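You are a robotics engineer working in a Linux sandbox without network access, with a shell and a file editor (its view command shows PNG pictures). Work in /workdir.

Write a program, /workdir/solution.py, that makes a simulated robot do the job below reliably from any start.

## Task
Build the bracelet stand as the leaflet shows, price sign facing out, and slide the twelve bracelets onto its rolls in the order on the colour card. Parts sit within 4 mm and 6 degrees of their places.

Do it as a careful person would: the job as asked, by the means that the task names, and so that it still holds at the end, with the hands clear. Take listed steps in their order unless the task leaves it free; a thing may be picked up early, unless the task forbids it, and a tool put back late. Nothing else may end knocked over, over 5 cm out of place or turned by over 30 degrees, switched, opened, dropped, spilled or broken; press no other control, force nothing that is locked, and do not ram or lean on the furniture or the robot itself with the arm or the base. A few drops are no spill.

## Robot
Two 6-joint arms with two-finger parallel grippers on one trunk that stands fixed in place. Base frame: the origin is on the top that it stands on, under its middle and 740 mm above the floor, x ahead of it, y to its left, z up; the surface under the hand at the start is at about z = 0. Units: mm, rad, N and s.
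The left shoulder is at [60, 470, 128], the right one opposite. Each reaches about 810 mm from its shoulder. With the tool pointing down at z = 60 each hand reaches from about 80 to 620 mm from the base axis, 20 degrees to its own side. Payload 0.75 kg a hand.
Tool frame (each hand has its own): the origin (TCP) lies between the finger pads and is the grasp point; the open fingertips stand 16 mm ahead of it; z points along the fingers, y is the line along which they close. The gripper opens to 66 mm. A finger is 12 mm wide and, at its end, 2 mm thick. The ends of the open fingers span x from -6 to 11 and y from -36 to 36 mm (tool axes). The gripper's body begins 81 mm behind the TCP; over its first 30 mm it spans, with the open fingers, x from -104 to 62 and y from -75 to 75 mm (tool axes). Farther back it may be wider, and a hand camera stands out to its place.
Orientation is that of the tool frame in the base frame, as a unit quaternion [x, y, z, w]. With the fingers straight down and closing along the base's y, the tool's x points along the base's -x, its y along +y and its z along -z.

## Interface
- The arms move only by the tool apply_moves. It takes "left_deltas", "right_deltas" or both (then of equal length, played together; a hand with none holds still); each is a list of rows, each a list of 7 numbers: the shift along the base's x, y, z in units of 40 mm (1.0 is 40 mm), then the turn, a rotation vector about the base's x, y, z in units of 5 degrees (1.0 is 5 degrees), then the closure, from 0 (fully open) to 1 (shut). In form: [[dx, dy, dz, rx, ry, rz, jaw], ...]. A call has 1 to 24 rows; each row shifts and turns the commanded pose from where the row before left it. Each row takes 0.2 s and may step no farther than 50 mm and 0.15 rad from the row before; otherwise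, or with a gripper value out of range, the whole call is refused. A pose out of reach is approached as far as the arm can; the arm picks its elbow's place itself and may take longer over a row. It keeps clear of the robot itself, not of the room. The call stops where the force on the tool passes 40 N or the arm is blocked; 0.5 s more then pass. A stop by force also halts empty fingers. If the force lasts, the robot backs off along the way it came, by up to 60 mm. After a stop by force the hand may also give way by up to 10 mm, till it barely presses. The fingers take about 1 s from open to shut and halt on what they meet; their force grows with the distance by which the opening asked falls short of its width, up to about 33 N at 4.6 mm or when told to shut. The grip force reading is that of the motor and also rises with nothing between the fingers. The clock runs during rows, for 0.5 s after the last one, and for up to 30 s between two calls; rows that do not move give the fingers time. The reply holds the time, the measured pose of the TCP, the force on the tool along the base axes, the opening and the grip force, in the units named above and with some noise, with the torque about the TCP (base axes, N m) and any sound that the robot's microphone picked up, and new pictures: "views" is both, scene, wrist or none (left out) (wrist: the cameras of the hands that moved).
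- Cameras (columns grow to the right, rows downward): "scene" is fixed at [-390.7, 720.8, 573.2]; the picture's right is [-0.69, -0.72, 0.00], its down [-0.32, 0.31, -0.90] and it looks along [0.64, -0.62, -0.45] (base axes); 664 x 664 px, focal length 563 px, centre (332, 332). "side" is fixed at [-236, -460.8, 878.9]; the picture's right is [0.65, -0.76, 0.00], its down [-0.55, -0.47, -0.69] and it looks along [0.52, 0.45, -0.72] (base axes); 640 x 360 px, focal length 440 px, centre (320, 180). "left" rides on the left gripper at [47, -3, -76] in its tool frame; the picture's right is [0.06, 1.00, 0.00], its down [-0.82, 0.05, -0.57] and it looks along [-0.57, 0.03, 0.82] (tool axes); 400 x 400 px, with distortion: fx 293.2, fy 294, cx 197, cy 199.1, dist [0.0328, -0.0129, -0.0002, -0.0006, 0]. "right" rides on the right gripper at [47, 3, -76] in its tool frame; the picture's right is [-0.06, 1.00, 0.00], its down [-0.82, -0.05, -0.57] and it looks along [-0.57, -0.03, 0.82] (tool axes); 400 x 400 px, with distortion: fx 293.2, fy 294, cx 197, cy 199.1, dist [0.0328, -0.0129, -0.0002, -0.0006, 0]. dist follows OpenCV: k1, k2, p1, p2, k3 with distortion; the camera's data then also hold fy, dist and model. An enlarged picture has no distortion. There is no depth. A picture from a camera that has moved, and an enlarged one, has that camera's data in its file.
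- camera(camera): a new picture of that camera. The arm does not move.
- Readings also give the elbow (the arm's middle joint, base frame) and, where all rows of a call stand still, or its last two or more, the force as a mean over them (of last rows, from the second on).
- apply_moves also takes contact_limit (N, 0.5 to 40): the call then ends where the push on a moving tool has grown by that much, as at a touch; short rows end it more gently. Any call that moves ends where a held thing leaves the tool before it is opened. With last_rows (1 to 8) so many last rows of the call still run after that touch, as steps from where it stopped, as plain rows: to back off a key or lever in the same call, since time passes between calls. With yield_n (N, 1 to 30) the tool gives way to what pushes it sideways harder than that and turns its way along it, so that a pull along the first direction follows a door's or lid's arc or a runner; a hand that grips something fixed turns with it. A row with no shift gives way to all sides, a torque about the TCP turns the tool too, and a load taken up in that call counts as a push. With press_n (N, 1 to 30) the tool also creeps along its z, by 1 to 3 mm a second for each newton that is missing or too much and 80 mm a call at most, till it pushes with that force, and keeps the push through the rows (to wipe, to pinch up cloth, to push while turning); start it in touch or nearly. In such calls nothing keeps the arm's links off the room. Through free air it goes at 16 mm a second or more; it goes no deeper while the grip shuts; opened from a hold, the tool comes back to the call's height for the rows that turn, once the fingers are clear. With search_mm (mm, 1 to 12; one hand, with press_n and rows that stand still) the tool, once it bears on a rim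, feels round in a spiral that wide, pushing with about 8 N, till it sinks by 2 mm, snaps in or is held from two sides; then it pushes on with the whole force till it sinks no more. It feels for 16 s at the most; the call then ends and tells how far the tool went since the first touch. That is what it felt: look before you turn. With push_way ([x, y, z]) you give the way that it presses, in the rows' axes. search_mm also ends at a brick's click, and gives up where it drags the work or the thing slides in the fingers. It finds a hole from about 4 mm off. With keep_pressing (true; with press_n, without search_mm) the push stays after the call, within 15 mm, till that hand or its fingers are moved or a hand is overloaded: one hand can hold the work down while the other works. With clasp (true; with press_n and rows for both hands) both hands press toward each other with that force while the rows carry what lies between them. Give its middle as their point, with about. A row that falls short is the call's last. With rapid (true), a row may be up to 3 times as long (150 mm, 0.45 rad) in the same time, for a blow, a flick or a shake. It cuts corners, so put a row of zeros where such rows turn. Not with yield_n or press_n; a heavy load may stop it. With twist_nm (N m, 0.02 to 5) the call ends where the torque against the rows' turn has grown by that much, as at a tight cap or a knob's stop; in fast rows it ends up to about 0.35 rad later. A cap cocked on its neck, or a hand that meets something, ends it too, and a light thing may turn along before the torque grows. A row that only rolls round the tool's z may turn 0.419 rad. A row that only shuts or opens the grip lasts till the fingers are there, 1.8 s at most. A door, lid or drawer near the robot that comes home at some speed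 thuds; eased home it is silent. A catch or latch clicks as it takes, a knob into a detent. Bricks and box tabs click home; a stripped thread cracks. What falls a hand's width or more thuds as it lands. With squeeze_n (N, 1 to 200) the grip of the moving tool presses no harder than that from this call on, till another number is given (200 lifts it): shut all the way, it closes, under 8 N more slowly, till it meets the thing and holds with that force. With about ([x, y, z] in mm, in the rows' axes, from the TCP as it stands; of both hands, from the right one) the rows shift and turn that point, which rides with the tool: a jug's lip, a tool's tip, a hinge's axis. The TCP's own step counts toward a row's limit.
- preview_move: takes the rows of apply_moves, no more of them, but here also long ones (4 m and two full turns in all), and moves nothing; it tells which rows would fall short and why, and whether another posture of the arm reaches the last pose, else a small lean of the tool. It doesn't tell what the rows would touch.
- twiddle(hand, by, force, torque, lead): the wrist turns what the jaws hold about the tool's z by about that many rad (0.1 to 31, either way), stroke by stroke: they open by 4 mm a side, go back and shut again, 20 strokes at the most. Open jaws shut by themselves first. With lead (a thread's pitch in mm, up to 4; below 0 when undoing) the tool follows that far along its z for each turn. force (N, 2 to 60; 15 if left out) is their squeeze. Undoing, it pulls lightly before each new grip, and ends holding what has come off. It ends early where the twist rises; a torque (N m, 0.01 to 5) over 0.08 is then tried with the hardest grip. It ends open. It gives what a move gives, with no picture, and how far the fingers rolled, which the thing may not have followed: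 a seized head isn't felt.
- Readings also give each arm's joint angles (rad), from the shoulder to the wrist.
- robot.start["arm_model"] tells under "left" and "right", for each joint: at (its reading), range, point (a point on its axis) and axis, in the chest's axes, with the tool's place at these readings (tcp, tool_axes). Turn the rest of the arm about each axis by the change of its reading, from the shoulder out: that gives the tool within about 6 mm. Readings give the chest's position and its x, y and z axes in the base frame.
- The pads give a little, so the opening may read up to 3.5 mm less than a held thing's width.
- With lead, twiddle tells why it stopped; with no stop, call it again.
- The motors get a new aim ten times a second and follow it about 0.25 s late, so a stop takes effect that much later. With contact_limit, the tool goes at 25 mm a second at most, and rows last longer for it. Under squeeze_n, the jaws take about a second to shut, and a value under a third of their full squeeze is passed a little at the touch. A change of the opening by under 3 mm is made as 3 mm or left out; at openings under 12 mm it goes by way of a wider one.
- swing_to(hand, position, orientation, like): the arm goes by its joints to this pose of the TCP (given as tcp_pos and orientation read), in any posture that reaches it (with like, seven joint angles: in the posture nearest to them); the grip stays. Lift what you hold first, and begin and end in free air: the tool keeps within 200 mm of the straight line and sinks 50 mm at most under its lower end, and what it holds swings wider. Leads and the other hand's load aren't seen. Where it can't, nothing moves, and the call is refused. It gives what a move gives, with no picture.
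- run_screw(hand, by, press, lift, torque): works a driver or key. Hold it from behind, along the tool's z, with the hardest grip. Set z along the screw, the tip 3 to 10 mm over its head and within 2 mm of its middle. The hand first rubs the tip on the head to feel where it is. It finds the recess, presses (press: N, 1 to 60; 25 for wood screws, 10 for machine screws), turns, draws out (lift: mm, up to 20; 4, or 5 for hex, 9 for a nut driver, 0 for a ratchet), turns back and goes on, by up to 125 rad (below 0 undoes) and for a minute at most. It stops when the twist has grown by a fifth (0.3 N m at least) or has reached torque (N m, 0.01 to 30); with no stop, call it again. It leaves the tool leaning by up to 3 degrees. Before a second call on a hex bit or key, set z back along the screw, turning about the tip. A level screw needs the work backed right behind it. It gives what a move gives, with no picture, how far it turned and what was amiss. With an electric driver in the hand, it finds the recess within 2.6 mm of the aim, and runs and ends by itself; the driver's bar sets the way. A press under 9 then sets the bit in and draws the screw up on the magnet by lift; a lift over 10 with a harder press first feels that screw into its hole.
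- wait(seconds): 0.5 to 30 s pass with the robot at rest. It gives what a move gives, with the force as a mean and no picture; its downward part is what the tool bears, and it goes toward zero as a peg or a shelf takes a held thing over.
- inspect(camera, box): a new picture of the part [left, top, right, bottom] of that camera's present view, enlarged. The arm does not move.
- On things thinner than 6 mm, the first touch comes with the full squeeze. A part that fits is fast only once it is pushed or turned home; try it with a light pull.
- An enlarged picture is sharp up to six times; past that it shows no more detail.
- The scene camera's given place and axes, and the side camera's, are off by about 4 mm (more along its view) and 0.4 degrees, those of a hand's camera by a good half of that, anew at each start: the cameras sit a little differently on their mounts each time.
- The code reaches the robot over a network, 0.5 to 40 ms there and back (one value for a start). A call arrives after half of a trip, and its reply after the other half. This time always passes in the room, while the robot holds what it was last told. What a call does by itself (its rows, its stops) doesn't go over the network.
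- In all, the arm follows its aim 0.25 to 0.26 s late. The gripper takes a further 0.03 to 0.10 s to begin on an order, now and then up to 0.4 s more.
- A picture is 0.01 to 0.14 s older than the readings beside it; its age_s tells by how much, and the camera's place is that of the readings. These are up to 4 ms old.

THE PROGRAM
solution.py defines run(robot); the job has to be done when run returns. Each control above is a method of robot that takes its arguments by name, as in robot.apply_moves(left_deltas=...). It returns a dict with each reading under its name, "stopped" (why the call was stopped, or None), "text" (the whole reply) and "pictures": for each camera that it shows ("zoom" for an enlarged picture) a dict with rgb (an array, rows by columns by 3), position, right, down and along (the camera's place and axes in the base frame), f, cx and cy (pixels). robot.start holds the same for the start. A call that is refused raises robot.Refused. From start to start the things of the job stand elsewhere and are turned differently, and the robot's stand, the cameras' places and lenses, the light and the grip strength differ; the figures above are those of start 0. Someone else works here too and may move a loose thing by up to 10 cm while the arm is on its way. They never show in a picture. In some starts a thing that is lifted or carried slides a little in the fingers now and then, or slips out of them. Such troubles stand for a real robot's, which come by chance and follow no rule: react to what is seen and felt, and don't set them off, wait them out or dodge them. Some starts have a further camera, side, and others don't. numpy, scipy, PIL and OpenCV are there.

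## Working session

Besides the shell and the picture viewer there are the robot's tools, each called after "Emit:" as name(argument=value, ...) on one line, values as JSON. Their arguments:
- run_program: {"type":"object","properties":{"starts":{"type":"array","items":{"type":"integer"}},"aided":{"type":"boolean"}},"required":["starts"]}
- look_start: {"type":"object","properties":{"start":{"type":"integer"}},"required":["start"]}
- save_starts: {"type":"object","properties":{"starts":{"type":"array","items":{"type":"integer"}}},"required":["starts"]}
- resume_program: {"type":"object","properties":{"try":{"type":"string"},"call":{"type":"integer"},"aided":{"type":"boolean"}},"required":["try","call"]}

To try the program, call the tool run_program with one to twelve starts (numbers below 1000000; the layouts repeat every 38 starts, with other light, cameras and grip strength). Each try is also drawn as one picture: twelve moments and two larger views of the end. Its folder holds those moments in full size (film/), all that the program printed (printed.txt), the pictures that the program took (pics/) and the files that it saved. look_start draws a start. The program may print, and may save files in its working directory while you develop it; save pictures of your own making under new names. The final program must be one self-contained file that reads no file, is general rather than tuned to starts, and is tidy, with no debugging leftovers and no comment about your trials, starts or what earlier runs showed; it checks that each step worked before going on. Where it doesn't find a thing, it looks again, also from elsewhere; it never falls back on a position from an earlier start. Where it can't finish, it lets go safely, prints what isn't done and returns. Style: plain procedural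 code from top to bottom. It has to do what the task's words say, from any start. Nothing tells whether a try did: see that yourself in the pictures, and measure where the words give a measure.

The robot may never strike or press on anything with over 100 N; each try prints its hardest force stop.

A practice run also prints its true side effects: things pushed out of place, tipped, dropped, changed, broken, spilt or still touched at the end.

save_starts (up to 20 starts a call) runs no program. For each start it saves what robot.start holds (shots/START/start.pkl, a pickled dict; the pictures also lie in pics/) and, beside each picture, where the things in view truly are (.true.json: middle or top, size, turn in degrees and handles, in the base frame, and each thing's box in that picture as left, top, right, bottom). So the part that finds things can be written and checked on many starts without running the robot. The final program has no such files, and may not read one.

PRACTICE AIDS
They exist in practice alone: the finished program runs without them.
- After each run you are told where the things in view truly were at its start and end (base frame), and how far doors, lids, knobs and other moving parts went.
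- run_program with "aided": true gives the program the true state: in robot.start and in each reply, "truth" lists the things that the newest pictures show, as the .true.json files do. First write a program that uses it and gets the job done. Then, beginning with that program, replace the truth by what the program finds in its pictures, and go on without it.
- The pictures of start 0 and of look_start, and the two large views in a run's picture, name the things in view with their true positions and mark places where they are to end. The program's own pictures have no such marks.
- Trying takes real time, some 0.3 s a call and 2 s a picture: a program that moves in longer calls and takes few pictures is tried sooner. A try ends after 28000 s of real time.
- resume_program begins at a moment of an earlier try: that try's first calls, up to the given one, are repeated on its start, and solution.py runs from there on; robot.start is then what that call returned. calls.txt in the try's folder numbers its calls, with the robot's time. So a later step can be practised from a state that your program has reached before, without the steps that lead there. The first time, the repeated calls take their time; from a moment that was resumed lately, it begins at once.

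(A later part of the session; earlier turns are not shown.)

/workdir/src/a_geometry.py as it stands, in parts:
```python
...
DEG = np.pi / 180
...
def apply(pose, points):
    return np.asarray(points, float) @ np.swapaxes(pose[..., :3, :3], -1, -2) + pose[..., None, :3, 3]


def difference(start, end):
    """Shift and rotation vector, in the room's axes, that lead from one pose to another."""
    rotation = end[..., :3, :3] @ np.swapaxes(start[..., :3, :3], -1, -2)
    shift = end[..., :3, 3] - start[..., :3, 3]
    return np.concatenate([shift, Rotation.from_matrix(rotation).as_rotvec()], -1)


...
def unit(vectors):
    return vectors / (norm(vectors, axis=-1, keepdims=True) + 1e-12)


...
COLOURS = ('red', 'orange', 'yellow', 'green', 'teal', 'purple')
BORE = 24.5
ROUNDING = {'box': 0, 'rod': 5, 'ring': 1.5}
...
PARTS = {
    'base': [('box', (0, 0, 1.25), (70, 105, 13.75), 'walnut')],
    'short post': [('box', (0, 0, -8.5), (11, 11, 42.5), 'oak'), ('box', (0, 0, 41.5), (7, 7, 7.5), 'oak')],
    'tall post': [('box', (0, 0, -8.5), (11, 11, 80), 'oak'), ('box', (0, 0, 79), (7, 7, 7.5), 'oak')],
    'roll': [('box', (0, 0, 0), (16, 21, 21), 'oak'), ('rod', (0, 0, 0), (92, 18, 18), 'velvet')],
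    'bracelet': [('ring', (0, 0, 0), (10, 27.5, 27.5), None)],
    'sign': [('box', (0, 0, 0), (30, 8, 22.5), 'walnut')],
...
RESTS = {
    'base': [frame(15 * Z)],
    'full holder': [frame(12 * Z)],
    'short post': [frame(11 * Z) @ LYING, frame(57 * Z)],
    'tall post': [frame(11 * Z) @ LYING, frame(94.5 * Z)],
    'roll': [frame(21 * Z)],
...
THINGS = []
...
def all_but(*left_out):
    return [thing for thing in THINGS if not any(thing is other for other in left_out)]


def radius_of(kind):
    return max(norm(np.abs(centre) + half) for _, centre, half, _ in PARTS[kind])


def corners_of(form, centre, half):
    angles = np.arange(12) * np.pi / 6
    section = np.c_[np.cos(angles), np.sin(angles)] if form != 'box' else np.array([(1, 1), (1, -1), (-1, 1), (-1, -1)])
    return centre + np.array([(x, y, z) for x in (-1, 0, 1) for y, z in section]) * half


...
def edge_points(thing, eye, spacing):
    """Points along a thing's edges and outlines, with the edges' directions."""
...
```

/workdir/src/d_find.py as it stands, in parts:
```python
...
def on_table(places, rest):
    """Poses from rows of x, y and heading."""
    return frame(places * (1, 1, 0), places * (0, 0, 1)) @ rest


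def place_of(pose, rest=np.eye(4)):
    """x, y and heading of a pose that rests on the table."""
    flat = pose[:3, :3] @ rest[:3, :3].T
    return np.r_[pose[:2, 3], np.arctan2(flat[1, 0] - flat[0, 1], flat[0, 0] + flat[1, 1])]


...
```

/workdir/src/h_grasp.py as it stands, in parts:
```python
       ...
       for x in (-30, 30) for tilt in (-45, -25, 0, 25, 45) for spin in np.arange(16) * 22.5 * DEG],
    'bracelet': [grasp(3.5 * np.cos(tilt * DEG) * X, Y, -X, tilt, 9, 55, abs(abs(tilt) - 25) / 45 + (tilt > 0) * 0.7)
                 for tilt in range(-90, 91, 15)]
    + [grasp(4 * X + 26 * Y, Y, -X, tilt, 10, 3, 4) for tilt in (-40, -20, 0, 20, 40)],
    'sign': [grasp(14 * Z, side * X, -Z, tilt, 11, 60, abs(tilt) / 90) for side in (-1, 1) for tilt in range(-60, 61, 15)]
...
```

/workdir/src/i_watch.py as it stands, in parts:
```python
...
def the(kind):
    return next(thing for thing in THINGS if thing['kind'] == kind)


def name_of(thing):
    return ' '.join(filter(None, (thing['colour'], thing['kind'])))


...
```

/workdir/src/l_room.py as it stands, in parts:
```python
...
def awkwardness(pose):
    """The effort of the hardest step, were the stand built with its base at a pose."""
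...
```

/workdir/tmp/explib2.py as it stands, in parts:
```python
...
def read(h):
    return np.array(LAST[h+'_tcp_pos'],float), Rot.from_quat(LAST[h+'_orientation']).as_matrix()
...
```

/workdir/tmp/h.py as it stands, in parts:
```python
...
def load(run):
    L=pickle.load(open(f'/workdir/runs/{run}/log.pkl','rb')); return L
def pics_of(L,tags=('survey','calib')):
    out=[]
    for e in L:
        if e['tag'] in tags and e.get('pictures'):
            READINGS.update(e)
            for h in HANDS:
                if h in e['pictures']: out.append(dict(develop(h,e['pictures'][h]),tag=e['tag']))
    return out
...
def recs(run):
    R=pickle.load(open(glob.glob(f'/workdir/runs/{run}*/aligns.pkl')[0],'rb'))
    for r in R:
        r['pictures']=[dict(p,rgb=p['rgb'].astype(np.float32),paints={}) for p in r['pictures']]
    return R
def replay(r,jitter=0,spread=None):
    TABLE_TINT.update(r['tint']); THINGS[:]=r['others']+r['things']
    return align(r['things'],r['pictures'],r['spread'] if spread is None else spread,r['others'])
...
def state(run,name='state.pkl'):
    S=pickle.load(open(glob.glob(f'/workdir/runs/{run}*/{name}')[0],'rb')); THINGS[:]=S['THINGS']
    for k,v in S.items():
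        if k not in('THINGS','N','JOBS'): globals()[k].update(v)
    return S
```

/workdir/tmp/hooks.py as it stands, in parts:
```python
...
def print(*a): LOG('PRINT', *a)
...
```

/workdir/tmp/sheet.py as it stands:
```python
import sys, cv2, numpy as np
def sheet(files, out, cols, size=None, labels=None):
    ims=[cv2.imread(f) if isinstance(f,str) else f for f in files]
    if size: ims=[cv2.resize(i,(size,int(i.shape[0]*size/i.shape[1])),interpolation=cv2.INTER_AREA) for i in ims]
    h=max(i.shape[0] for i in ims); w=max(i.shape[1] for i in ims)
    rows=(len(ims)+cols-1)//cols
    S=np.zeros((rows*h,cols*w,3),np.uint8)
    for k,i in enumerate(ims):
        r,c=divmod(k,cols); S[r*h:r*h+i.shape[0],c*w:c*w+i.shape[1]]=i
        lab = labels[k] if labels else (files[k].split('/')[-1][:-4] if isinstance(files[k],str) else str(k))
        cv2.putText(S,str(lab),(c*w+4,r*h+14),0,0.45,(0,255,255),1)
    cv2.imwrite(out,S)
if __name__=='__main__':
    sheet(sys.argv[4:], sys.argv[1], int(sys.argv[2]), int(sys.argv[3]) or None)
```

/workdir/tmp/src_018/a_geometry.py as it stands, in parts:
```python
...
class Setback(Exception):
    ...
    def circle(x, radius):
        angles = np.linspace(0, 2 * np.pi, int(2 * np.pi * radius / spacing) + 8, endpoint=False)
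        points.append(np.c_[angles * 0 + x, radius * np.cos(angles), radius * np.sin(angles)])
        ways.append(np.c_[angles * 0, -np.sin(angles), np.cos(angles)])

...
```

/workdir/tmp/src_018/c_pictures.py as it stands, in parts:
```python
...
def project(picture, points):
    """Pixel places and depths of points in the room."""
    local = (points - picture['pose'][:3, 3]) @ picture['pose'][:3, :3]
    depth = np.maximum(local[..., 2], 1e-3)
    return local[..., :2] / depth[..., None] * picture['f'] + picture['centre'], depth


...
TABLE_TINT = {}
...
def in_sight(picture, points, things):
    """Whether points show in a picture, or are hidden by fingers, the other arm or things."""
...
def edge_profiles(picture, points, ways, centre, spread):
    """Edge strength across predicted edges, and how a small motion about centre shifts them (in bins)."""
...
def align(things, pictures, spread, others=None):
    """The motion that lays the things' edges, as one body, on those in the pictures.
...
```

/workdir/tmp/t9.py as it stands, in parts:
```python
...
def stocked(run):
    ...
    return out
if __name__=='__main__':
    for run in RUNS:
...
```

View /workdir/tmp/s.jpg

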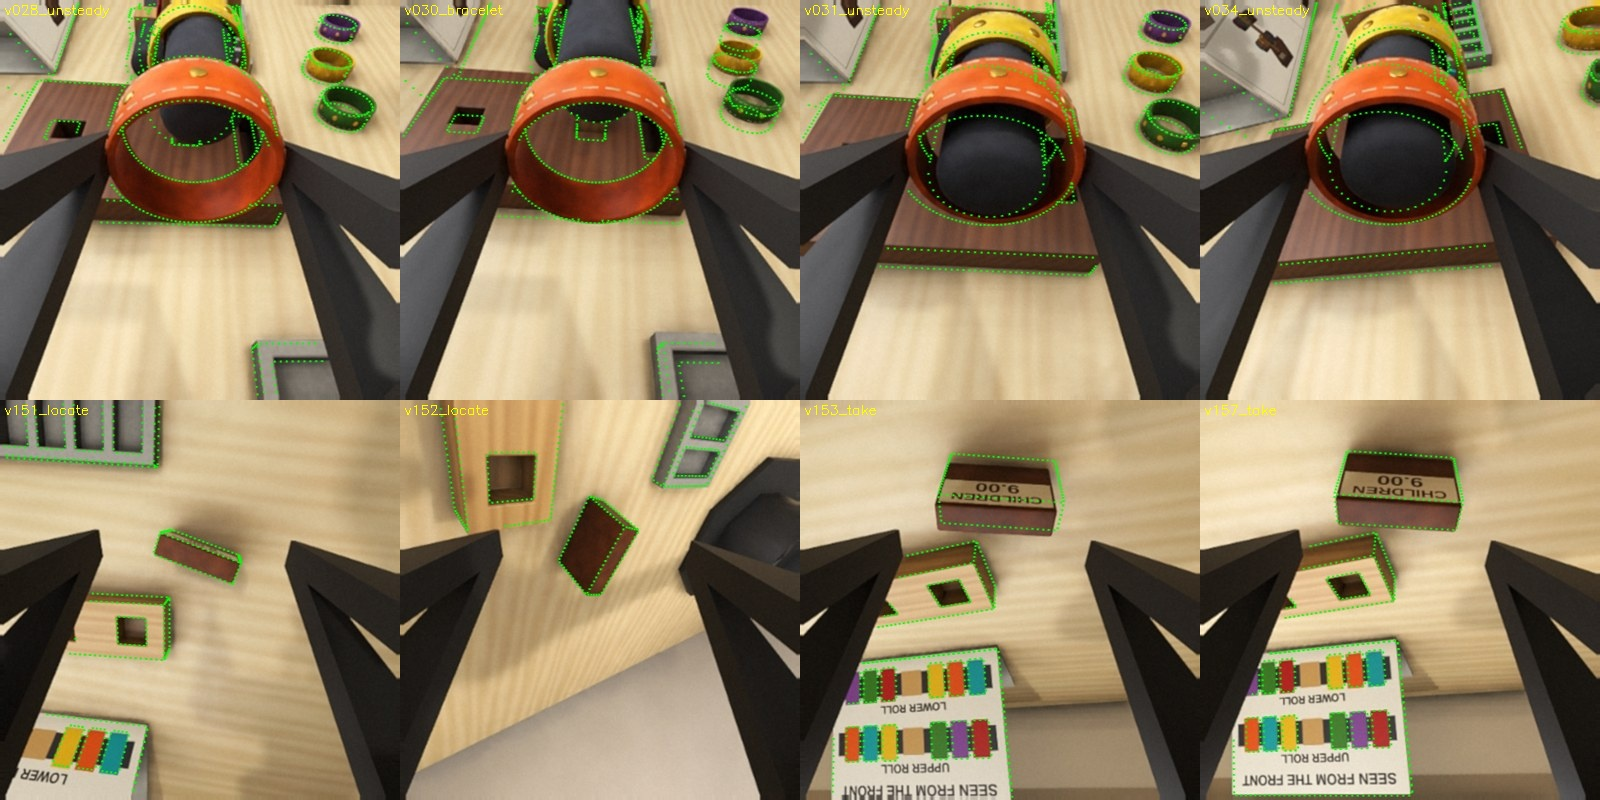

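```bash
cd /workdir/tmp; cat > t11.py <<'E'
from h import *
R=recs('021')
def status(r,motion,scale=2):
    THINGS[:]=r['others']+[dict(t,pose=motion@t['pose']) for t in r['things']]
    p=r['pictures'][0]; im=cv2.resize(p['rgb'][...,::-1].clip(0,255).astype(np.uint8),None,fx=scale,fy=scale,interpolation=cv2.INTER_CUBIC); eye=p['pose'][:3,3]
    for t in THINGS[len(r['others']):]:
        P,W=edge_points(t,eye,max(4*norm(t['pose'][:3,3]-eye)/p['f'],radius_of(t['kind'])/40)); s=in_sight(p,P,THINGS)&(np.abs((unit(P-eye)*W).sum(1))<.97)
        if s.sum()<2: continue
        c,j,pitch,g,a=edge_profiles(p,P[s],W[s],P.mean(0),np.full(6,1e-3))
        near=c[:,37:44]; ok=(near.max(1)>3); pk=(near.argmax(1)>0)&(near.argmax(1)<6)
        for u,o,k in zip(project(p,P[s])[0],ok,pk): cv2.circle(im,tuple(np.int32(((u+.5)*scale-.5)*16)),28,(0,255,0) if o and k else (0,0,255) if o else (255,100,0),-1,cv2.LINE_AA,4)
    return im
if __name__=='__main__':
    ims=[]
    for r in R:
        if r['things'][0]['kind']=='roll' and r['N'] in (195,209,223,620) and r['spread'][0]==5:
            ims.append(status(r,r['res'][0])[:500,150:650])
    cv2.imwrite('s.jpg',np.hstack(ims))
E
python3 t11.py
```

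```text
(no output)
```

View /workdir/tmp/s.jpg

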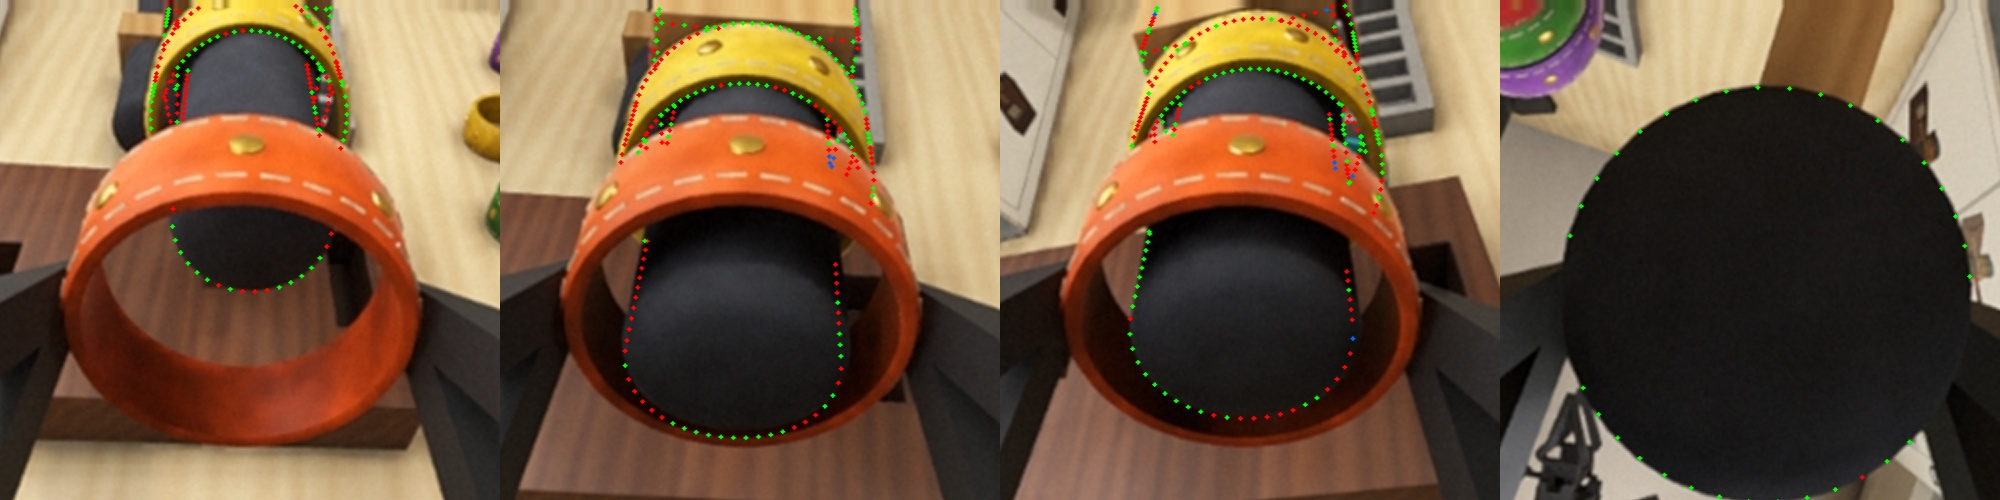

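```bash
cd /workdir/tmp; cat > t12.py <<'E'
from h import *
R=recs('021')
for r in R:
    if r['things'][0]['kind']=='roll' and r['spread'][0]==5 and r['spread'][3]==1.5 and (r['N']<200 or 371<r['N']<480 or 601<r['N']):
        TABLE_TINT.update(r['tint']); THINGS[:]=r['others']+r['things']; roll=r['things'][0]; p=r['pictures'][0]
        stand=[t for t in THINGS if t['kind']=='base' or 'post' in t['kind'] and t['fitted']]
        out='%d'%r['N']
        for S in (r['things'],[roll],[roll]+stand,stand):
            m,s,d=align(S,[p],(5,5,5,1.5,1.5,1.7),all_but(*S))
            e=difference(roll['pose'],m@roll['pose']); tip=roll['pose'][:3,3]+roll['pose'][:3,0]*np.sign((p['pose'][:3,3]-roll['pose'][:3,3])@roll['pose'][:3,0])*70
            out+=' | %5.1f %5.1f %5.1f yaw%5.1f s%.2f d%.1f'%(*(apply(m,[tip])[0]-tip),e[5]/DEG,s,d)
        print(out)
E
python3 t12.py
```

```text
147 |  -3.2   0.0  -2.4 yaw  0.1 s1.00 d1.9 |  -3.2   0.0  -2.4 yaw  0.1 s1.00 d1.9 |  -3.3   0.1  -2.2 yaw -0.1 s0.99 d0.6 |  -3.8  -0.3  -1.7 yaw -0.0 s0.99 d2.2
151 |  -3.0  -3.5  -1.3 yaw -0.1 s1.00 d1.0 |  -3.0  -3.5  -1.3 yaw -0.1 s1.00 d1.0 |  -3.0   0.5  -1.1 yaw -0.1 s0.95 d0.2 |   0.6  -0.9   1.6 yaw -0.7 s0.91 d0.5
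153 |  -2.7   0.2  -1.6 yaw -0.4 s0.89 d0.3 |  -2.7   0.2  -1.6 yaw -0.4 s0.89 d0.3 |  -2.7   0.2  -1.5 yaw -0.2 s0.94 d0.2 |  -1.0  -0.7   0.0 yaw -0.2 s0.90 d0.4
158 |  -2.8   0.4  -2.4 yaw  0.2 s0.96 d0.7 |  -2.8   0.4  -2.4 yaw  0.2 s0.96 d0.7 |  -2.7   0.7  -1.6 yaw  0.0 s0.93 d0.2 |  -1.4   0.1   0.1 yaw -0.0 s0.93 d0.3
171 |  -1.4  -0.2   0.1 yaw -0.1 s0.93 d2.2 |  -1.4  -0.2   0.1 yaw -0.1 s0.93 d2.2 |  -1.5  -0.2   0.1 yaw -0.2 s0.95 d0.6 |   3.3  -2.6   3.4 yaw  0.8 s0.83 d2.5
175 |  -1.8  -0.6   0.8 yaw -0.1 s0.92 d0.8 |  -1.8  -0.6   0.7 yaw -0.1 s0.90 d0.8 |  -1.5  -0.6   1.2 yaw  0.3 s0.80 d0.3 |  -1.8  -1.7   1.5 yaw  0.5 s0.69 d1.1
177 |  -1.5  -1.0  -0.4 yaw -0.3 s0.80 d0.3 |  -1.5  -0.9  -0.3 yaw -0.4 s0.85 d0.3 |  -1.4  -0.8   0.2 yaw  0.2 s0.97 d0.1 |  -1.6  -0.9   1.0 yaw -0.1 s0.97 d1.7
181 |  -1.1  -0.6  -0.4 yaw  0.5 s0.98 d0.4 |  -1.1  -0.6  -0.4 yaw  0.5 s0.99 d0.4 |  -1.1  -0.6  -0.2 yaw  0.5 s0.91 d0.2 |  -1.0  -0.2   1.0 yaw -0.1 s0.96 d0.4
195 |  -4.9  -6.6  -5.7 yaw  0.4 s0.56 d0.8 |  -4.6  -1.7  -0.8 yaw  0.1 s0.83 d1.4 |  -4.5  -2.1  -1.1 yaw -0.0 s0.94 d0.4 |  -3.5  -2.0  -0.5 yaw -0.3 s0.95 d0.5
386 |  -0.6  -1.4   1.2 yaw  0.1 s0.79 d0.6 |  -0.6  -0.8   1.1 yaw  0.1 s0.90 d1.0 |  -0.9  -0.3   0.6 yaw  0.1 s0.82 d0.3 |   0.6  -0.7   2.0 yaw  0.4 s0.88 d0.4
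390 |  -0.7  -1.1   0.6 yaw -0.1 s0.72 d0.3 |  -0.8  -0.9   0.4 yaw  0.1 s0.83 d0.3 |  -0.8  -1.1   0.6 yaw  0.1 s0.89 d0.2 |   0.8  -1.5   1.3 yaw  0.3 s0.96 d0.4
392 |  -0.7  -1.3   0.9 yaw -0.0 s0.88 d0.2 |  -0.7  -1.3   1.0 yaw  0.4 s0.93 d0.2 |  -0.7  -1.3   1.0 yaw  0.1 s0.92 d0.2 |   0.3  -1.7   1.2 yaw  0.2 s0.98 d0.4
396 |  -0.2  -2.1   2.1 yaw  0.1 s0.84 d0.4 |  -0.3  -1.7   1.7 yaw  0.5 s0.90 d0.5 |  -0.3  -1.1   1.1 yaw  0.1 s0.92 d0.2 |   1.0  -1.5   1.8 yaw  0.4 s0.94 d0.3
410 |  -3.8  -3.1  -0.8 yaw -0.4 s0.90 d0.5 |  -3.9  -3.7  -0.7 yaw -0.0 s0.85 d1.4 |  -4.1  -3.9  -0.6 yaw -0.0 s0.90 d0.3 |  -4.4  -3.5  -0.2 yaw  0.1 s0.93 d0.5
414 |  -4.2  -0.9  -0.6 yaw  0.1 s0.68 d0.5 |  -4.1  -0.8  -1.2 yaw  0.6 s0.67 d3.0 |  -3.9  -3.5  -0.5 yaw  0.2 s0.90 d0.4 |  -4.1  -2.7   0.2 yaw  0.3 s0.92 d0.7
418 |  -4.9  -6.3  -1.4 yaw  0.4 s0.71 d1.0 |  -3.9  -1.0  -0.2 yaw  0.4 s0.85 d1.2 |  -4.3  -3.0  -0.5 yaw -0.0 s0.89 d0.6 |  -4.1  -3.8   0.3 yaw -0.1 s0.88 d0.7
428 |  -3.3  -0.8  -0.6 yaw -0.4 s0.79 d1.1 |  -3.2  -1.6  -0.4 yaw -0.5 s0.90 d2.3 |  -3.2  -2.2  -0.4 yaw  0.1 s0.85 d0.6 |  -0.7  -1.2   2.0 yaw -0.6 s0.93 d1.0
432 |  -4.1  -2.7  -2.6 yaw  1.2 s0.78 d0.4 |  -4.0  -2.5  -2.1 yaw  0.7 s0.84 d1.5 |  -3.8  -2.3  -1.4 yaw  0.5 s0.95 d0.3 |  -3.0  -2.5  -0.8 yaw  0.2 s1.00 d0.4
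436 |  -2.6  -2.0  -2.3 yaw  0.1 s0.80 d0.8 |  -2.4  -1.1  -0.5 yaw -1.7 s0.75 d1.9 |  -2.2  -2.3  -1.0 yaw  0.1 s0.92 d0.4 |  -3.3  -2.7  -1.0 yaw  0.3 s0.99 d0.4
450 |  -0.2   0.4   0.7 yaw -0.7 s0.71 d0.4 |  -0.2   0.8   1.0 yaw -0.6 s0.86 d1.1 |  -0.0  -0.1   0.8 yaw -0.2 s0.93 d0.3 |   0.8  -0.7   1.2 yaw  0.3 s0.95 d0.4
454 |   0.6  -1.2   1.4 yaw  0.5 s0.72 d0.3 |   0.6  -1.4   1.6 yaw  0.1 s0.87 d0.4 |   0.7  -1.1   1.5 yaw  0.3 s0.91 d0.2 |   0.8  -1.1   1.2 yaw  0.3 s0.93 d0.3
459 |  -0.7  -2.1   1.3 yaw -0.1 s0.81 d0.5 |  -0.4  -1.7   1.3 yaw -0.3 s0.92 d0.9 |   0.2  -0.5   1.0 yaw -0.1 s0.93 d0.3 |   0.8  -1.0   1.2 yaw  0.2 s0.92 d0.4
468 |  -0.6  -1.2   1.3 yaw  0.3 s0.92 d1.2 |  -0.6  -0.7   1.4 yaw  0.4 s0.97 d2.4 |  -0.6  -1.6   1.4 yaw  0.2 s0.89 d0.5 |   4.2  -2.4   2.5 yaw  1.4 s0.92 d0.7
472 |  -1.3  -1.2   0.6 yaw -0.5 s0.81 d0.4 |  -1.2  -1.2   1.0 yaw -0.2 s0.93 d1.6 |  -1.2  -1.4   1.2 yaw -0.1 s0.93 d0.3 |  -0.3  -1.8   0.9 yaw  0.1 s0.98 d0.4
478 |  -0.3  -2.4   2.4 yaw  0.7 s0.88 d0.6 |  -0.7  -1.8   1.0 yaw  0.2 s1.00 d2.1 |  -0.8  -1.4   0.6 yaw  0.1 s0.97 d0.4 |   0.6  -1.6   0.8 yaw  0.4 s0.97 d0.4
614 |  -3.2  -5.1  -1.3 yaw -0.5 s1.00 d0.9 |  -3.2  -5.2  -1.3 yaw -0.5 s1.00 d0.9 |  -3.2  -5.1  -1.3 yaw -0.3 s1.00 d0.7 |  -3.6  -6.4   0.3 yaw  0.1 s0.99 d3.4
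618 |  -3.2  -3.6  -1.5 yaw  0.2 s0.96 d0.7 |  -3.2  -3.6  -1.5 yaw  0.2 s0.96 d0.7 |  -3.2  -3.6  -1.5 yaw  0.2 s0.98 d0.5 |  -1.6  -4.1  -0.2 yaw -1.5 s0.96 d5.6
620 |  -2.4  -2.6  -1.3 yaw  0.4 s0.97 d2.8 |  -2.4  -2.6  -1.3 yaw  0.4 s0.97 d2.8 |  -2.5  -2.6  -1.2 yaw  0.0 s0.96 d1.6 |  -2.5  -3.9   0.4 yaw -0.3 s0.90 d6.1
625 |  -2.6  -5.2  -1.9 yaw -0.3 s1.00 d0.9 |  -2.6  -5.2  -1.9 yaw -0.3 s1.00 d0.9 |  -2.6  -5.3  -1.9 yaw -0.4 s0.98 d0.8 |  -2.7  -5.9   0.1 yaw -0.5 s0.97 d5.8
629 |  -2.4  -1.7  -1.6 yaw -0.0 s0.68 d0.8 |  -2.4  -1.7  -1.6 yaw -0.0 s0.68 d0.8 |  -2.4  -1.9  -1.6 yaw -0.1 s0.79 d0.6 |  -1.8  -4.3   0.2 yaw -1.3 s0.96 d5.7
631 |  -2.4  -2.8  -1.1 yaw  0.3 s1.00 d2.9 |  -2.4  -2.8  -1.1 yaw  0.3 s1.00 d2.9 |  -2.5  -2.8  -1.0 yaw -0.2 s1.00 d1.7 |   0.0   0.0   0.0 yaw  0.0 s0.00 dinf
636 |  -2.8  -5.2  -1.7 yaw -0.4 s1.00 d0.9 |  -2.8  -5.2  -1.7 yaw -0.4 s1.00 d0.9 |  -2.8  -5.2  -1.8 yaw -0.4 s0.98 d0.8 |  -2.9  -5.7   0.2 yaw -0.5 s0.95 d6.0
640 |  -2.6  -3.6  -1.4 yaw  1.1 s1.00 d1.3 |  -2.6  -3.6  -1.4 yaw  1.1 s1.00 d1.3 |  -2.8  -3.5  -1.0 yaw  0.1 s0.97 d0.8 |  -3.0  -4.6   0.5 yaw -0.4 s0.93 d6.0
642 |  -0.8  -2.7  -1.0 yaw  0.2 s0.97 d2.9 |  -0.8  -2.7  -1.0 yaw  0.2 s0.97 d2.9 |  -1.1  -2.7  -0.9 yaw -1.3 s0.95 d1.4 |  -1.3  -3.3   0.1 yaw -1.4 s0.91 d5.9
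669 |  -1.2  -2.9  -4.5 yaw -0.8 s0.92 d1.4 |  -1.2  -2.9  -4.5 yaw -0.8 s0.92 d1.4 |  -1.4  -2.6  -4.1 yaw -0.1 s0.86 d0.7 |   0.2  -2.1  -3.9 yaw  0.2 s0.86 d1.8
673 |  -2.4  -1.3  -3.4 yaw  0.2 s0.75 d0.8 |  -2.4  -1.3  -3.3 yaw  0.2 s0.76 d0.8 |  -2.4  -1.2  -2.8 yaw  0.2 s0.88 d0.5 |  -2.5  -1.4  -0.6 yaw  0.1 s0.97 d1.6
675 |  -2.1  -1.4  -2.4 yaw -0.5 s0.91 d0.3 |  -2.1  -1.4  -2.4 yaw -0.5 s0.91 d0.3 |  -2.1  -1.3  -2.4 yaw -0.4 s0.92 d0.2 |  -1.7   5.0  -2.6 yaw  1.4 s0.65 d7.1
679 |  -2.5  -1.7  -3.0 yaw  0.0 s0.89 d0.4 |  -2.5  -1.7  -3.1 yaw  0.0 s0.89 d0.4 |  -2.5  -1.6  -2.8 yaw  0.1 s0.92 d0.3 |  -3.3  -1.8  -1.1 yaw  0.2 s0.95 d1.0
695 |  -0.3   0.2   0.1 yaw  0.4 s0.92 d0.7 |  -0.3   0.3   0.1 yaw  0.4 s0.92 d0.9 |  -0.3  -0.1   0.3 yaw  0.4 s0.94 d0.4 |   0.0  -0.8  -0.7 yaw  0.6 s0.95 d1.3
699 |  -0.1  -0.8  -0.1 yaw -0.1 s0.89 d0.3 |  -0.1  -0.7  -0.2 yaw  0.1 s0.92 d0.3 |  -0.2  -0.9   0.1 yaw  0.2 s0.91 d0.2 |  -0.7  -0.0  -0.8 yaw  0.2 s0.99 d1.9
701 |  -0.3  -1.2   0.1 yaw -0.0 s0.86 d0.1 |  -0.3  -1.2   0.1 yaw -0.0 s0.91 d0.1 |  -0.3  -1.2   0.1 yaw -0.0 s0.89 d0.1 |   5.2  -6.5  -4.2 yaw  2.3 s0.64 d5.1
707 |  -0.6  -0.2  -0.3 yaw -0.1 s0.93 d0.2 |  -0.6  -0.2  -0.3 yaw -0.2 s0.96 d0.3 |  -0.6  -0.5   0.1 yaw -0.1 s0.93 d0.2 |  -0.9  -0.9   0.3 yaw  0.5 s0.89 d1.2
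721 |  -2.4  -2.4  -1.6 yaw -1.0 s0.77 d0.6 |  -2.6  -2.1  -1.3 yaw -0.4 s0.89 d0.8 |  -2.8  -1.7  -1.1 yaw  0.0 s0.87 d0.6 |  -3.7  -1.6   0.9 yaw  0.8 s0.86 d4.8
725 |  -2.1  -2.1  -2.2 yaw -0.5 s0.74 d0.3 |  -1.9  -2.5  -2.1 yaw -0.2 s0.80 d0.3 |  -2.1  -2.3  -1.9 yaw -0.0 s0.85 d0.3 |  -2.5  -3.4  -1.2 yaw  0.4 s0.92 d2.1
727 |  -3.3  -2.4  -1.4 yaw  0.7 s0.67 d0.2 |  -3.1  -2.5  -1.5 yaw  0.7 s0.85 d0.2 |  -3.2  -2.4  -1.4 yaw  0.7 s0.84 d0.2 |  -3.1  -4.3  -0.7 yaw  0.7 s0.94 d2.3
731 |  -2.8  -2.1  -1.3 yaw  0.3 s0.80 d0.4 |  -2.4  -2.4  -1.6 yaw  0.2 s0.89 d0.5 |  -2.1  -3.0  -2.1 yaw  0.1 s0.93 d0.3 |  -2.1  -4.1  -1.5 yaw  0.3 s0.97 d1.5
744 |  -1.5   1.3  -0.4 yaw -1.1 s0.79 d1.3 |  -1.3  -0.0   0.3 yaw  0.1 s0.93 d5.2 |  -1.2  -1.5   0.3 yaw  0.3 s0.92 d0.9 |  -1.1  -1.8  -0.1 yaw  0.3 s0.91 d0.9
748 |   0.6  -1.5   0.5 yaw  0.5 s0.78 d0.3 |   0.4  -1.5   0.1 yaw  1.3 s0.87 d0.6 |   0.2  -1.5  -0.1 yaw  0.5 s0.81 d0.5 |  -0.1  -0.7   1.4 yaw  0.4 s0.90 d2.1
750 |   0.0  -1.6   0.8 yaw  0.3 s0.79 d0.3 |  -0.3  -1.7  -0.3 yaw  0.6 s0.91 d0.3 |  -0.3  -1.8  -0.3 yaw  0.4 s0.88 d0.2 |   2.3  -0.4   0.7 yaw  0.6 s0.88 d1.9
755 |  -0.6  -1.5   0.0 yaw  0.2 s0.76 d0.4 |  -0.6  -1.6  -0.0 yaw  0.2 s0.93 d0.5 |  -0.8  -1.3  -0.6 yaw  0.3 s0.93 d0.3 |  -1.1  -1.5  -0.4 yaw  0.3 s0.92 d0.8
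769 |  -3.4  -2.0  -1.1 yaw  0.8 s0.81 d0.4 |  -3.6  -1.7  -0.7 yaw  0.8 s0.81 d1.0 |  -3.1  -3.1  -1.2 yaw -0.1 s0.89 d0.5 |  -3.6  -3.0   0.6 yaw  0.1 s0.96 d3.1
773 |  -1.8  -2.0  -1.1 yaw -0.8 s0.75 d0.3 |  -1.4  -2.6  -1.4 yaw -1.1 s0.85 d0.4 |  -0.4  -3.7  -1.9 yaw  0.1 s0.71 d0.4 |  -2.8  -4.1   0.4 yaw  0.2 s1.00 d2.0
777 |  -3.3  -1.3  -1.0 yaw -0.3 s0.80 d0.5 |  -3.2  -0.8  -1.0 yaw  1.2 s0.84 d0.9 |  -3.0  -2.3  -1.2 yaw -0.1 s0.90 d0.5 |  -3.3  -3.7  -1.1 yaw  0.2 s0.89 d1.8
790 |  -0.1  -0.6  -0.1 yaw  0.0 s0.83 d0.6 |  -0.0   4.9   0.9 yaw  0.4 s0.64 d1.9 |   0.1  -0.6   0.3 yaw  0.5 s0.96 d0.5 |  -0.3  -1.1  -1.0 yaw  0.4 s0.99 d1.2
794 |  -0.4  -1.3   0.4 yaw -0.1 s0.91 d0.2 |  -0.4  -1.4   0.5 yaw  0.3 s0.93 d0.4 |  -0.4  -1.1   0.1 yaw  0.4 s0.93 d0.3 |   2.2  -0.8   0.4 yaw  0.7 s0.96 d0.9
798 |  -0.0  -1.7   0.6 yaw  0.4 s0.87 d0.5 |   0.0  -2.0   1.0 yaw  0.3 s0.88 d1.0 |  -0.0  -0.8   0.1 yaw  0.5 s0.94 d0.5 |   0.1  -0.6   0.4 yaw  0.5 s0.94 d0.9
```

```bash
cd /workdir/tmp; cat > t13.py <<'E'
from h import *
S=state(sys.argv[1]); B=inv(the('base')['pose']); print(place_of(the('base')['pose'])*(1,1,1/DEG))
for j in S['JOBS'] or pickle.load(open(sorted(glob.glob('/workdir/runs/%s*/s[0-9]*.pkl'%sys.argv[1]),key=lambda f:int(f.split('/s')[-1][:-4]))[-1],'rb'))['JOBS']:
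    if 'part' in j: print(name_of(j),j.get('station',''),(B@j['part']['pose'])[:3,3])
E
python3 t13.py 021; grep -A9 "hung" ../runs/021_start9/out.txt | grep -E "hung|refit.*bracelet|==" | cut -c1-100 | awk '/hung/{h=$0; f=1; next} f&&/refit/{print h, $0; f=0}' | cut -c1-170
```

```text
[344.01  57.78 -89.48]
short post  [  0.07 -34.7   46.68]
roll  [  0.46 -34.51 101.87]
yellow bracelet -28 [-27.98 -34.97  98.62]
red bracelet 28 [ 29.82 -34.08  95.56]
orange bracelet -50 [-46.75 -35.29  93.94]
green bracelet 50 [ 49.06 -34.17  94.92]
teal bracelet -72 [-70.75 -34.4   97.42]
purple bracelet 72 [ 72.48 -33.69  95.12]
tall post  [ 0.11 65.43 85.3 ]
roll  [  0.19  65.38 177.29]
green bracelet -28 [-27.17  64.91 171.54]
yellow bracelet 28 [ 29.91  65.34 172.26]
purple bracelet -50 [-48.94  64.31 170.37]
teal bracelet 50 [ 51.75  65.96 171.26]
red bracelet -72 [-69.5   64.82 169.76]
orange bracelet 72 [ 72.65  66.36 170.9 ]
[155]    hung [ 1.02 -0.12 -4.03] [158]    refit yellow bracelet [-0.3   0.44  3.25  1.22  0.01  0.28] share 0.86 paint 0.91 doubt 0.5
[178]    hung [ 1.   -0.07 -4.52] [181]    refit red bracelet [ 0.45 -1.36  0.18 -1.69  0.01  0.15] share 0.95 paint 0.87 doubt 0.41
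[368]    hung [ 1.09  0.09 -6.47] [371]    refit orange bracelet [-0.4  -2.78 -1.44  0.61  0.   -0.43] share 0.79 paint 0.78 doubt 0.5
[393]    hung [ 0.41 -0.38 -3.7 ] [396]    refit green bracelet [-0.02  1.4  -0.45  1.44 -0.   -1.09] share 0.87 paint 0.67 doubt 0.44
[415]    hung [ 0.56  0.07 -3.07] [418]    refit teal bracelet [ 0.9   6.65  0.72  0.83 -0.   -2.85] share 0.82 paint 0.90 doubt 0.38
[433]    hung [ 0.18 -0.13 -3.08] [436]    refit teal bracelet [ 0.59 -0.78  2.05 -1.31 -0.03  0.53] share 0.87 paint 0.87 doubt 0.44
[456]    hung [ 0.33  0.6  -3.82] [459]    refit purple bracelet [ 0.37  3.18 -1.1   0.04  0.   -1.5 ] share 0.89 paint 0.85 doubt 0.3
[475]    hung [-1.65 -0.42 -4.5 ] [478]    refit purple bracelet [ 1.02 -0.01 -0.25  2.38  0.01  0.55] share 0.88 paint 0.84 doubt 0.4
[676]    hung [-1.91 -0.56 -3.74] [679]    refit green bracelet [-0.15 -0.64  0.75 -0.12 -0.    0.55] share 0.82 paint 0.70 doubt 0.43
[704]    hung [-0.98  0.27 -4.1 ] [707]    refit yellow bracelet [-0.41 -1.73  1.46  0.13  0.    0.9 ] share 0.93 paint 0.68 doubt 0.4
[728]    hung [ 1.92  0.73 -5.09] [731]    refit purple bracelet [-0.74 -0.88 -0.42 -1.03 -0.02 -2.03] share 0.89 paint 0.88 doubt 0.5
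[752]    hung [ 0.83 -0.49 -4.72] [755]    refit teal bracelet [ 0.14 -1.56  0.47  0.95  0.02 -0.22] share 0.77 paint 0.88 doubt 0.43
[774]    hung [ 0.94  0.02 -1.56] [777]    refit red bracelet [ 0.68 -2.31 -1.04 -0.81 -0.01  1.93] share 0.84 paint 0.83 doubt 0.39
[795]    hung [ 0.26 -0.27 -3.08] [798]    refit orange bracelet [ 0.6  -0.46  0.1   1.21  0.02 -0.2 ] share 0.93 paint 0.58 doubt 0.3
```

```bash
cd /workdir/tmp; cat > t14.py <<'E'
from h import *
R=recs('021')
true={158:-27,181:28,371:-49,396:48,436:-70,478:71,679:-26,707:26,731:-48,755:50,777:-71}
for k,r in enumerate(R):
    if r['things'][0]['kind']=='bracelet' and R[k-1]['things'][0]['kind']=='roll' and r['N'] in true:
        s=R[k-1]; TABLE_TINT.update(s['tint']); THINGS[:]=s['others']+s['things']; roll=s['things'][0]; p=s['pictures'][0]
        S=[roll]+[t for t in THINGS if t['kind']=='base' or 'post' in t['kind'] and t['fitted']]
        m,sh,d=align(S,[p],(5,5,5,1.5,1.5,1.7),all_but(*S)); B=inv(the('base')['pose'])
        ring=inv(r['pictures'][0]['pose'])@r['res'][0]@r['things'][0]['pose']
        P=B@inv(m)@p['pose']@ring; c=(B@inv(m)@p['pose'])[:3,3]-P[:3,3]
        print(r['N'],true[r['N']],P[:3,3],'outward err %.1f'%((P[0,3]-true[r['N']])*np.sign(true[r['N']])),'share %.2f doubt %.2f'%(sh,d),'cam',c.round(),'roll x %.1f'%(B@roll['pose'])[0,3])
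E
python3 t14.py; grep -A12 '"name": "studded' ../shots/9/pics/*scene.true.json | head -30
```

```text
158 -27 [-27.65 -34.44  98.79] outward err 0.6 share 0.93 doubt 0.21 cam [-39.   3. 147.] roll x 0.5
181 28 [ 29.79 -35.    95.67] outward err 1.8 share 0.91 doubt 0.22 cam [ 74.  38. 124.] roll x 0.5
371 -49 [-48.26 -34.54  93.73] outward err -0.7 share 0.93 doubt 0.24 cam [-131.    4.   91.] roll x 0.5
396 48 [ 50.13 -34.94  95.63] outward err 2.1 share 0.92 doubt 0.25 cam [127.  22.  78.] roll x 0.5
436 -70 [-71.04 -34.96  96.06] outward err 1.0 share 0.92 doubt 0.42 cam [-106.   31.  109.] roll x 0.5
478 71 [ 73.62 -34.03  97.02] outward err 2.6 share 0.97 doubt 0.38 cam [103.  31. 106.] roll x 0.5
679 -26 [-27.07  64.87 171.51] outward err 1.1 share 0.92 doubt 0.26 cam [-106.    0.  116.] roll x 0.2
707 26 [ 29.61  65.52 172.1 ] outward err 3.6 share 0.93 doubt 0.21 cam [124. -15.  80.] roll x 0.2
731 -48 [-49.97  63.86 170.95] outward err 2.0 share 0.93 doubt 0.33 cam [-130.  -60.   67.] roll x 0.2
755 50 [ 52.05  66.07 171.75] outward err 2.1 share 0.93 doubt 0.34 cam [ 99.  34. 106.] roll x 0.2
777 -71 [-70.74  64.62 170.02] outward err -0.3 share 0.89 doubt 0.48 cam [-150.  -35.   39.] roll x 0.2
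{"time_s": 0.0, "things": [{"name": "weighted stand base", "centre": [345.0, 50.0, 15.0], "size": [140.0, 210.0, 30.0], "yaw": -90.0, "tilt": 0, "foot_top_z": [0.0, 30.0], "box": [235, 305, 353, 413]}, {"name": "short oak post", "centre": [408.0, 319.0, 57.0], "size": [22.0, 22.0, 102.0], "yaw": -87.0, "tilt": 0, "foot_top_z": [6.0, 108.0], "box": [333, 474, 348, 491]}, {"name": "velvet roll", "centre": [359.0, -162.0, 21.0], "size": [184.0, 42.0, 42.0], "yaw": -90.0, "tilt": 0, "foot_top_z": [0.0, 42.0], "box": [211, 256, 264, 320]}, {"name": "studded bracelet", "centre": [137.0, 327.0, 10.0], "size": [20.0, 55.0, 55.0], "yaw": -113.0, "tilt": 90, "foot_top_z": [0.0, 20.0]}, {"name": "studded bracelet", "centre": [393.0, 181.0, 10.0], "size": [20.0, 55.0, 55.0], "yaw": -161.0, "tilt": 90, "foot_top_z": [0.0, 20.0], "box": [298, 409, 323, 436]}, {"name": "studded bracelet", "centre": [159.0, 83.0, 28.0], "size": [20.0, 55.0, 55.0], "yaw": 54.0, "tilt": 0, "foot_top_z": [0.0, 55.0], "box": [361, 316, 388, 329]}, {"name": "studded bracelet", "centre": [261.0, -187.0, 32.0], "size": [20.0, 55.0, 55.0], "yaw": -93.0, "tilt": 0, "foot_top_z": [4.0, 59.0], "box": [253, 236, 279, 257]}, {"name": "studded bracelet", "centre": [139.0, -31.0, 10.0], "size": [20.0, 55.0, 55.0], "yaw": 46.0, "tilt": 90, "foot_top_z": [0.0, 20.0], "box": [339, 263, 365, 290]}, {"name": "studded bracelet", "centre": [79.0, -241.0, 10.0], "size": [20.0, 55.0, 55.0], "yaw": -119.0, "tilt": 90, "foot_top_z": [0.0, 20.0], "box": [308, 172, 334, 199]}, {"name": "tall oak post", "centre": [405.0, 383.0, 95.0], "size": [22.0, 22.0, 177.0], "yaw": -87.0, "tilt": 0, "foot_top_z": [6.0, 183.0], "box": [351, 498, 370, 522]}, {"name": "velvet roll", "centre": [420.0, -200.0, 21.0], "size": [184.0, 42.0, 42.0], "yaw":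 -90.0, "tilt": 0, "foot_top_z": [0.0, 42.0], "box": [173, 245, 231, 322]}, {"name": "studded bracelet", "centre": [324.0, 281.0, 10.0], "size": [20.0, 55.0, 55.0], "yaw": 135.0, "tilt": 90, "foot_top_z": [0.0, 20.0], "box": [349, 430, 376, 457]}, {"name": "studded bracelet", "centre": [328.0, 356.0, 10.0], "size": [20.0, 55.0, 55.0], "yaw": -142.0, "tilt": 90, "foot_top_z": [0.0, 20.0], "box": [368, 460, 395, 488]}, {"name": "studded bracelet", "centre": [217.0, 506.0, 10.0], "size": [20.0, 55.0, 55.0], "yaw": 34.0, "tilt": 90, "foot_top_z": [0.0, 20.0], "box": [451, 490, 479, 518]}, {"name": "studded bracelet", "centre": [129.0, -124.0, 10.0], "size": [20.0, 55.0, 55.0], "yaw": -15.0, "tilt": 90, "foot_top_z": [0.0, 20.0], "box": [319, 227, 345, 253]}, {"name": "studded bracelet", "centre": [292.0, -56.0, 10.0], "size": [20.0, 55.0, 55.0], "yaw": 33.0, "tilt": 90, "foot_top_z": [0.0, 20.0], "box": [274, 292, 301, 319]}]}
```

```bash
cd /workdir/tmp; cat > t15.py <<'E'
from h import *
import h
R=recs('021')
true={158:-27,181:28,396:48,436:-70,478:71,679:-26,707:26,731:-48,755:50,777:-71}
C=[]
for k,r in enumerate(R):
    if r['things'][0]['kind']=='bracelet' and R[k-1]['things'][0]['kind']=='roll' and r['N'] in true:
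        s=R[k-1]; TABLE_TINT.update(s['tint']); THINGS[:]=s['others']+s['things']; roll=s['things'][0]; p=s['pictures'][0]
        S=[roll]+[t for t in THINGS if t['kind']=='base' or 'post' in t['kind'] and t['fitted']]
        m,sh,d=align(S,[p],(5,5,5,1.5,1.5,1.7),all_but(*S)); C.append((r,inv(the('base')['pose'])@inv(m)@p['pose']@inv(r['pictures'][0]['pose'])))
H=[r for r in R if r['things'][0]['kind']=='bracelet' and r['things'][0]['hand'] and r['res'][1]>.7][::4]
for ro,bo,w in [(27.5,24.5,10),(27.8,24.5,10),(27.8,24.8,10),(27.85,24.8,10.15),(28,24.5,10),(28,25,10),(27.8,24.8,9.7),(27.8,24.8,10.4)]:
    PARTS['bracelet']=[('ring',(0,0,0),(w,ro,ro),None)]; h.BORE=bo; E=[]
    for r,M in C:
        m,sh,d=replay(r); P=M@m@r['things'][0]['pose']; E.append(((P[0,3]-true[r['N']])*np.sign(true[r['N']]),(P[2,3]-95.4+37)%75.4-37,sh))
    E=np.array(E); print(ro,bo,w,E.mean(0),E.std(0),'held share %.3f'%np.mean([replay(r)[1] for r in H]))
E
python3 t15.py
```

```text
27.5 24.5 10 [1.72 0.88 0.86] [0.97 1.04 0.04] held share 0.866
27.8 24.5 10 [0.83 0.05 0.87] [0.99 0.93 0.05] held share 0.854
27.8 24.8 10 [0.84 0.09 0.87] [0.9  0.89 0.05] held share 0.867
27.85 24.8 10.15 [ 0.49 -0.3   0.88] [0.97 0.85 0.05] held share 0.858
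28 24.5 10 [ 0.21 -0.52  0.87] [0.93 0.84 0.05] held share 0.845
28 25 10 [ 0.21 -0.53  0.85] [0.98 0.87 0.06] held share 0.867
27.8 24.8 9.7 [1.07 0.32 0.84] [1.01 1.02 0.06] held share 0.865
27.8 24.8 10.4 [ 0.13 -0.81  0.87] [1.09 0.68 0.05] held share 0.830
```

```bash
cd /workdir; python3 - <<'E'
import re
def sub(f,a,b,n=1):
    s=open(f).read(); assert s.count(a)>=1,(f,a); open(f,'w').write(s.replace(a,b) if n==0 else s.replace(a,b,n))
sub('src/a_geometry.py','BORE = 24.5','BORE = 25')
sub('src/a_geometry.py','(10, 27.5, 27.5)','(10, 28, 28)')
sub('src/h_grasp.py',"tilt, 9, 55, abs(abs(tilt) - 25) / 45 + (tilt > 0) * 0.7)","tilt, 9, 56, abs(abs(tilt) - 25) / 45 + (0 < tilt < 50) * 1.5)")
sub('src/h_grasp.py',"4 * X + 26 * Y","4 * X + 26.5 * Y")
E
cat > tmp/ed.py <<'E'
def sub(f,a,b,n=1):
    f='/workdir/src/'+[x for x in __import__('os').listdir('/workdir/src') if x.startswith(f+'_')][0]
    s=open(f).read(); assert s.count(a)>=1,(f,a); assert n==0 or s.count(a)==1,('ambiguous',f,a); open(f,'w').write(s.replace(a,b))
def between(f,a,b,new):
    f='/workdir/src/'+[x for x in __import__('os').listdir('/workdir/src') if x.startswith(f+'_')][0]
    s=open(f).read(); i=s.index(a); j=s.index(b,i) if b else len(s); open(f,'w').write(s[:i]+new+s[j:])
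E
cd tmp; cat > t16.py <<'E'
from t9 import *
def topmap(extra=(),s=.7):
    im=np.full((int(800*s),int(1400*s),3),235,np.uint8)
    for t in THINGS+list(extra):
        for form,c,hf,nm in PARTS[t['kind']][:2]:
            if t['kind']=='trunk': continue
            P=apply(t['pose'],corners_of(form,c,hf)); u=np.c_[(700-P[:,1])*s,(740-P[:,0])*s].astype(np.int32)
            col=PC.get(nm or t.get('colour'),(0,0,0)); col=(150,150,150) if nm=='pale' else col
            cv2.polylines(im,[cv2.convexHull(u)],True,col,2 if 'hand' in t else 1)
        if t['kind']=='base':
            P=apply(t['pose'],[(0,-85,0)])[0]; cv2.circle(im,(int((700-P[1])*s),int((740-P[0])*s)),4,(0,0,255),-1)
    return im
if __name__=='__main__':
    ims=[]
    for run in ('008_start0','008_start56','008_start2','008_start49'):
        stocked(run); ims.append(topmap()[:, 100:880])
    cv2.imwrite('s.jpg',np.vstack([np.hstack(ims[:2]),np.hstack(ims[2:])]))
    THINGS[:]=[t for t in THINGS if t['kind'] in ('base','foot','trunk')]
    for x,y in ((250,0),(350,0),(350,120),(450,0),(450,120),(520,100)):
        print(x,y,' '.join('%4.1f'%awkwardness(on_table(np.array([x,y,a*DEG]),RESTS['base'][0])) for a in range(-180,180,15)))
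E
python3 t16.py
```

```text
250 0  1.9  1.7  1.5  1.0  1.1  1.2 20.0  1.2  1.1  1.0  1.4  1.7  1.7  1.7  1.7  1.4  1.1  2.0 20.0  2.0  1.1  1.5  1.8  1.8
350 0  1.7  1.6  1.5  1.1  1.0  1.5  1.5  1.5  1.0  1.1  1.5  1.6  1.7  1.7  1.5  1.5 20.0 20.0 20.0 20.0 20.0  1.5  1.5  1.7
350 120  1.7  1.6  1.9  2.4  1.6  1.1  0.9  0.9  1.3  1.3  1.4  1.4  1.4  1.5  2.4 20.0 20.0 20.0  3.1  1.5  1.3  1.3  1.3  1.7
450 0  2.6  2.5  3.6  2.5  2.5  2.6  2.7  2.6  2.5  2.5  3.6  2.5  2.6  3.1  2.9 20.0 20.0 20.0 20.0 20.0 20.0 20.0  2.9  3.1
450 120  2.5  2.5  2.5  2.7  2.5  2.5  1.8  2.0  2.5  3.3  3.0  1.9  1.8  3.0 20.0 20.0 20.0 20.0 20.0 20.0 20.0  2.3  1.9  2.7
520 100 20.0  3.8  3.2  3.1  3.1  2.9  2.9  3.9 20.0 20.0 20.0 20.0  4.4 20.0 20.0 20.0 20.0 20.0 20.0 20.0 20.0 20.0 20.0  5.5
```

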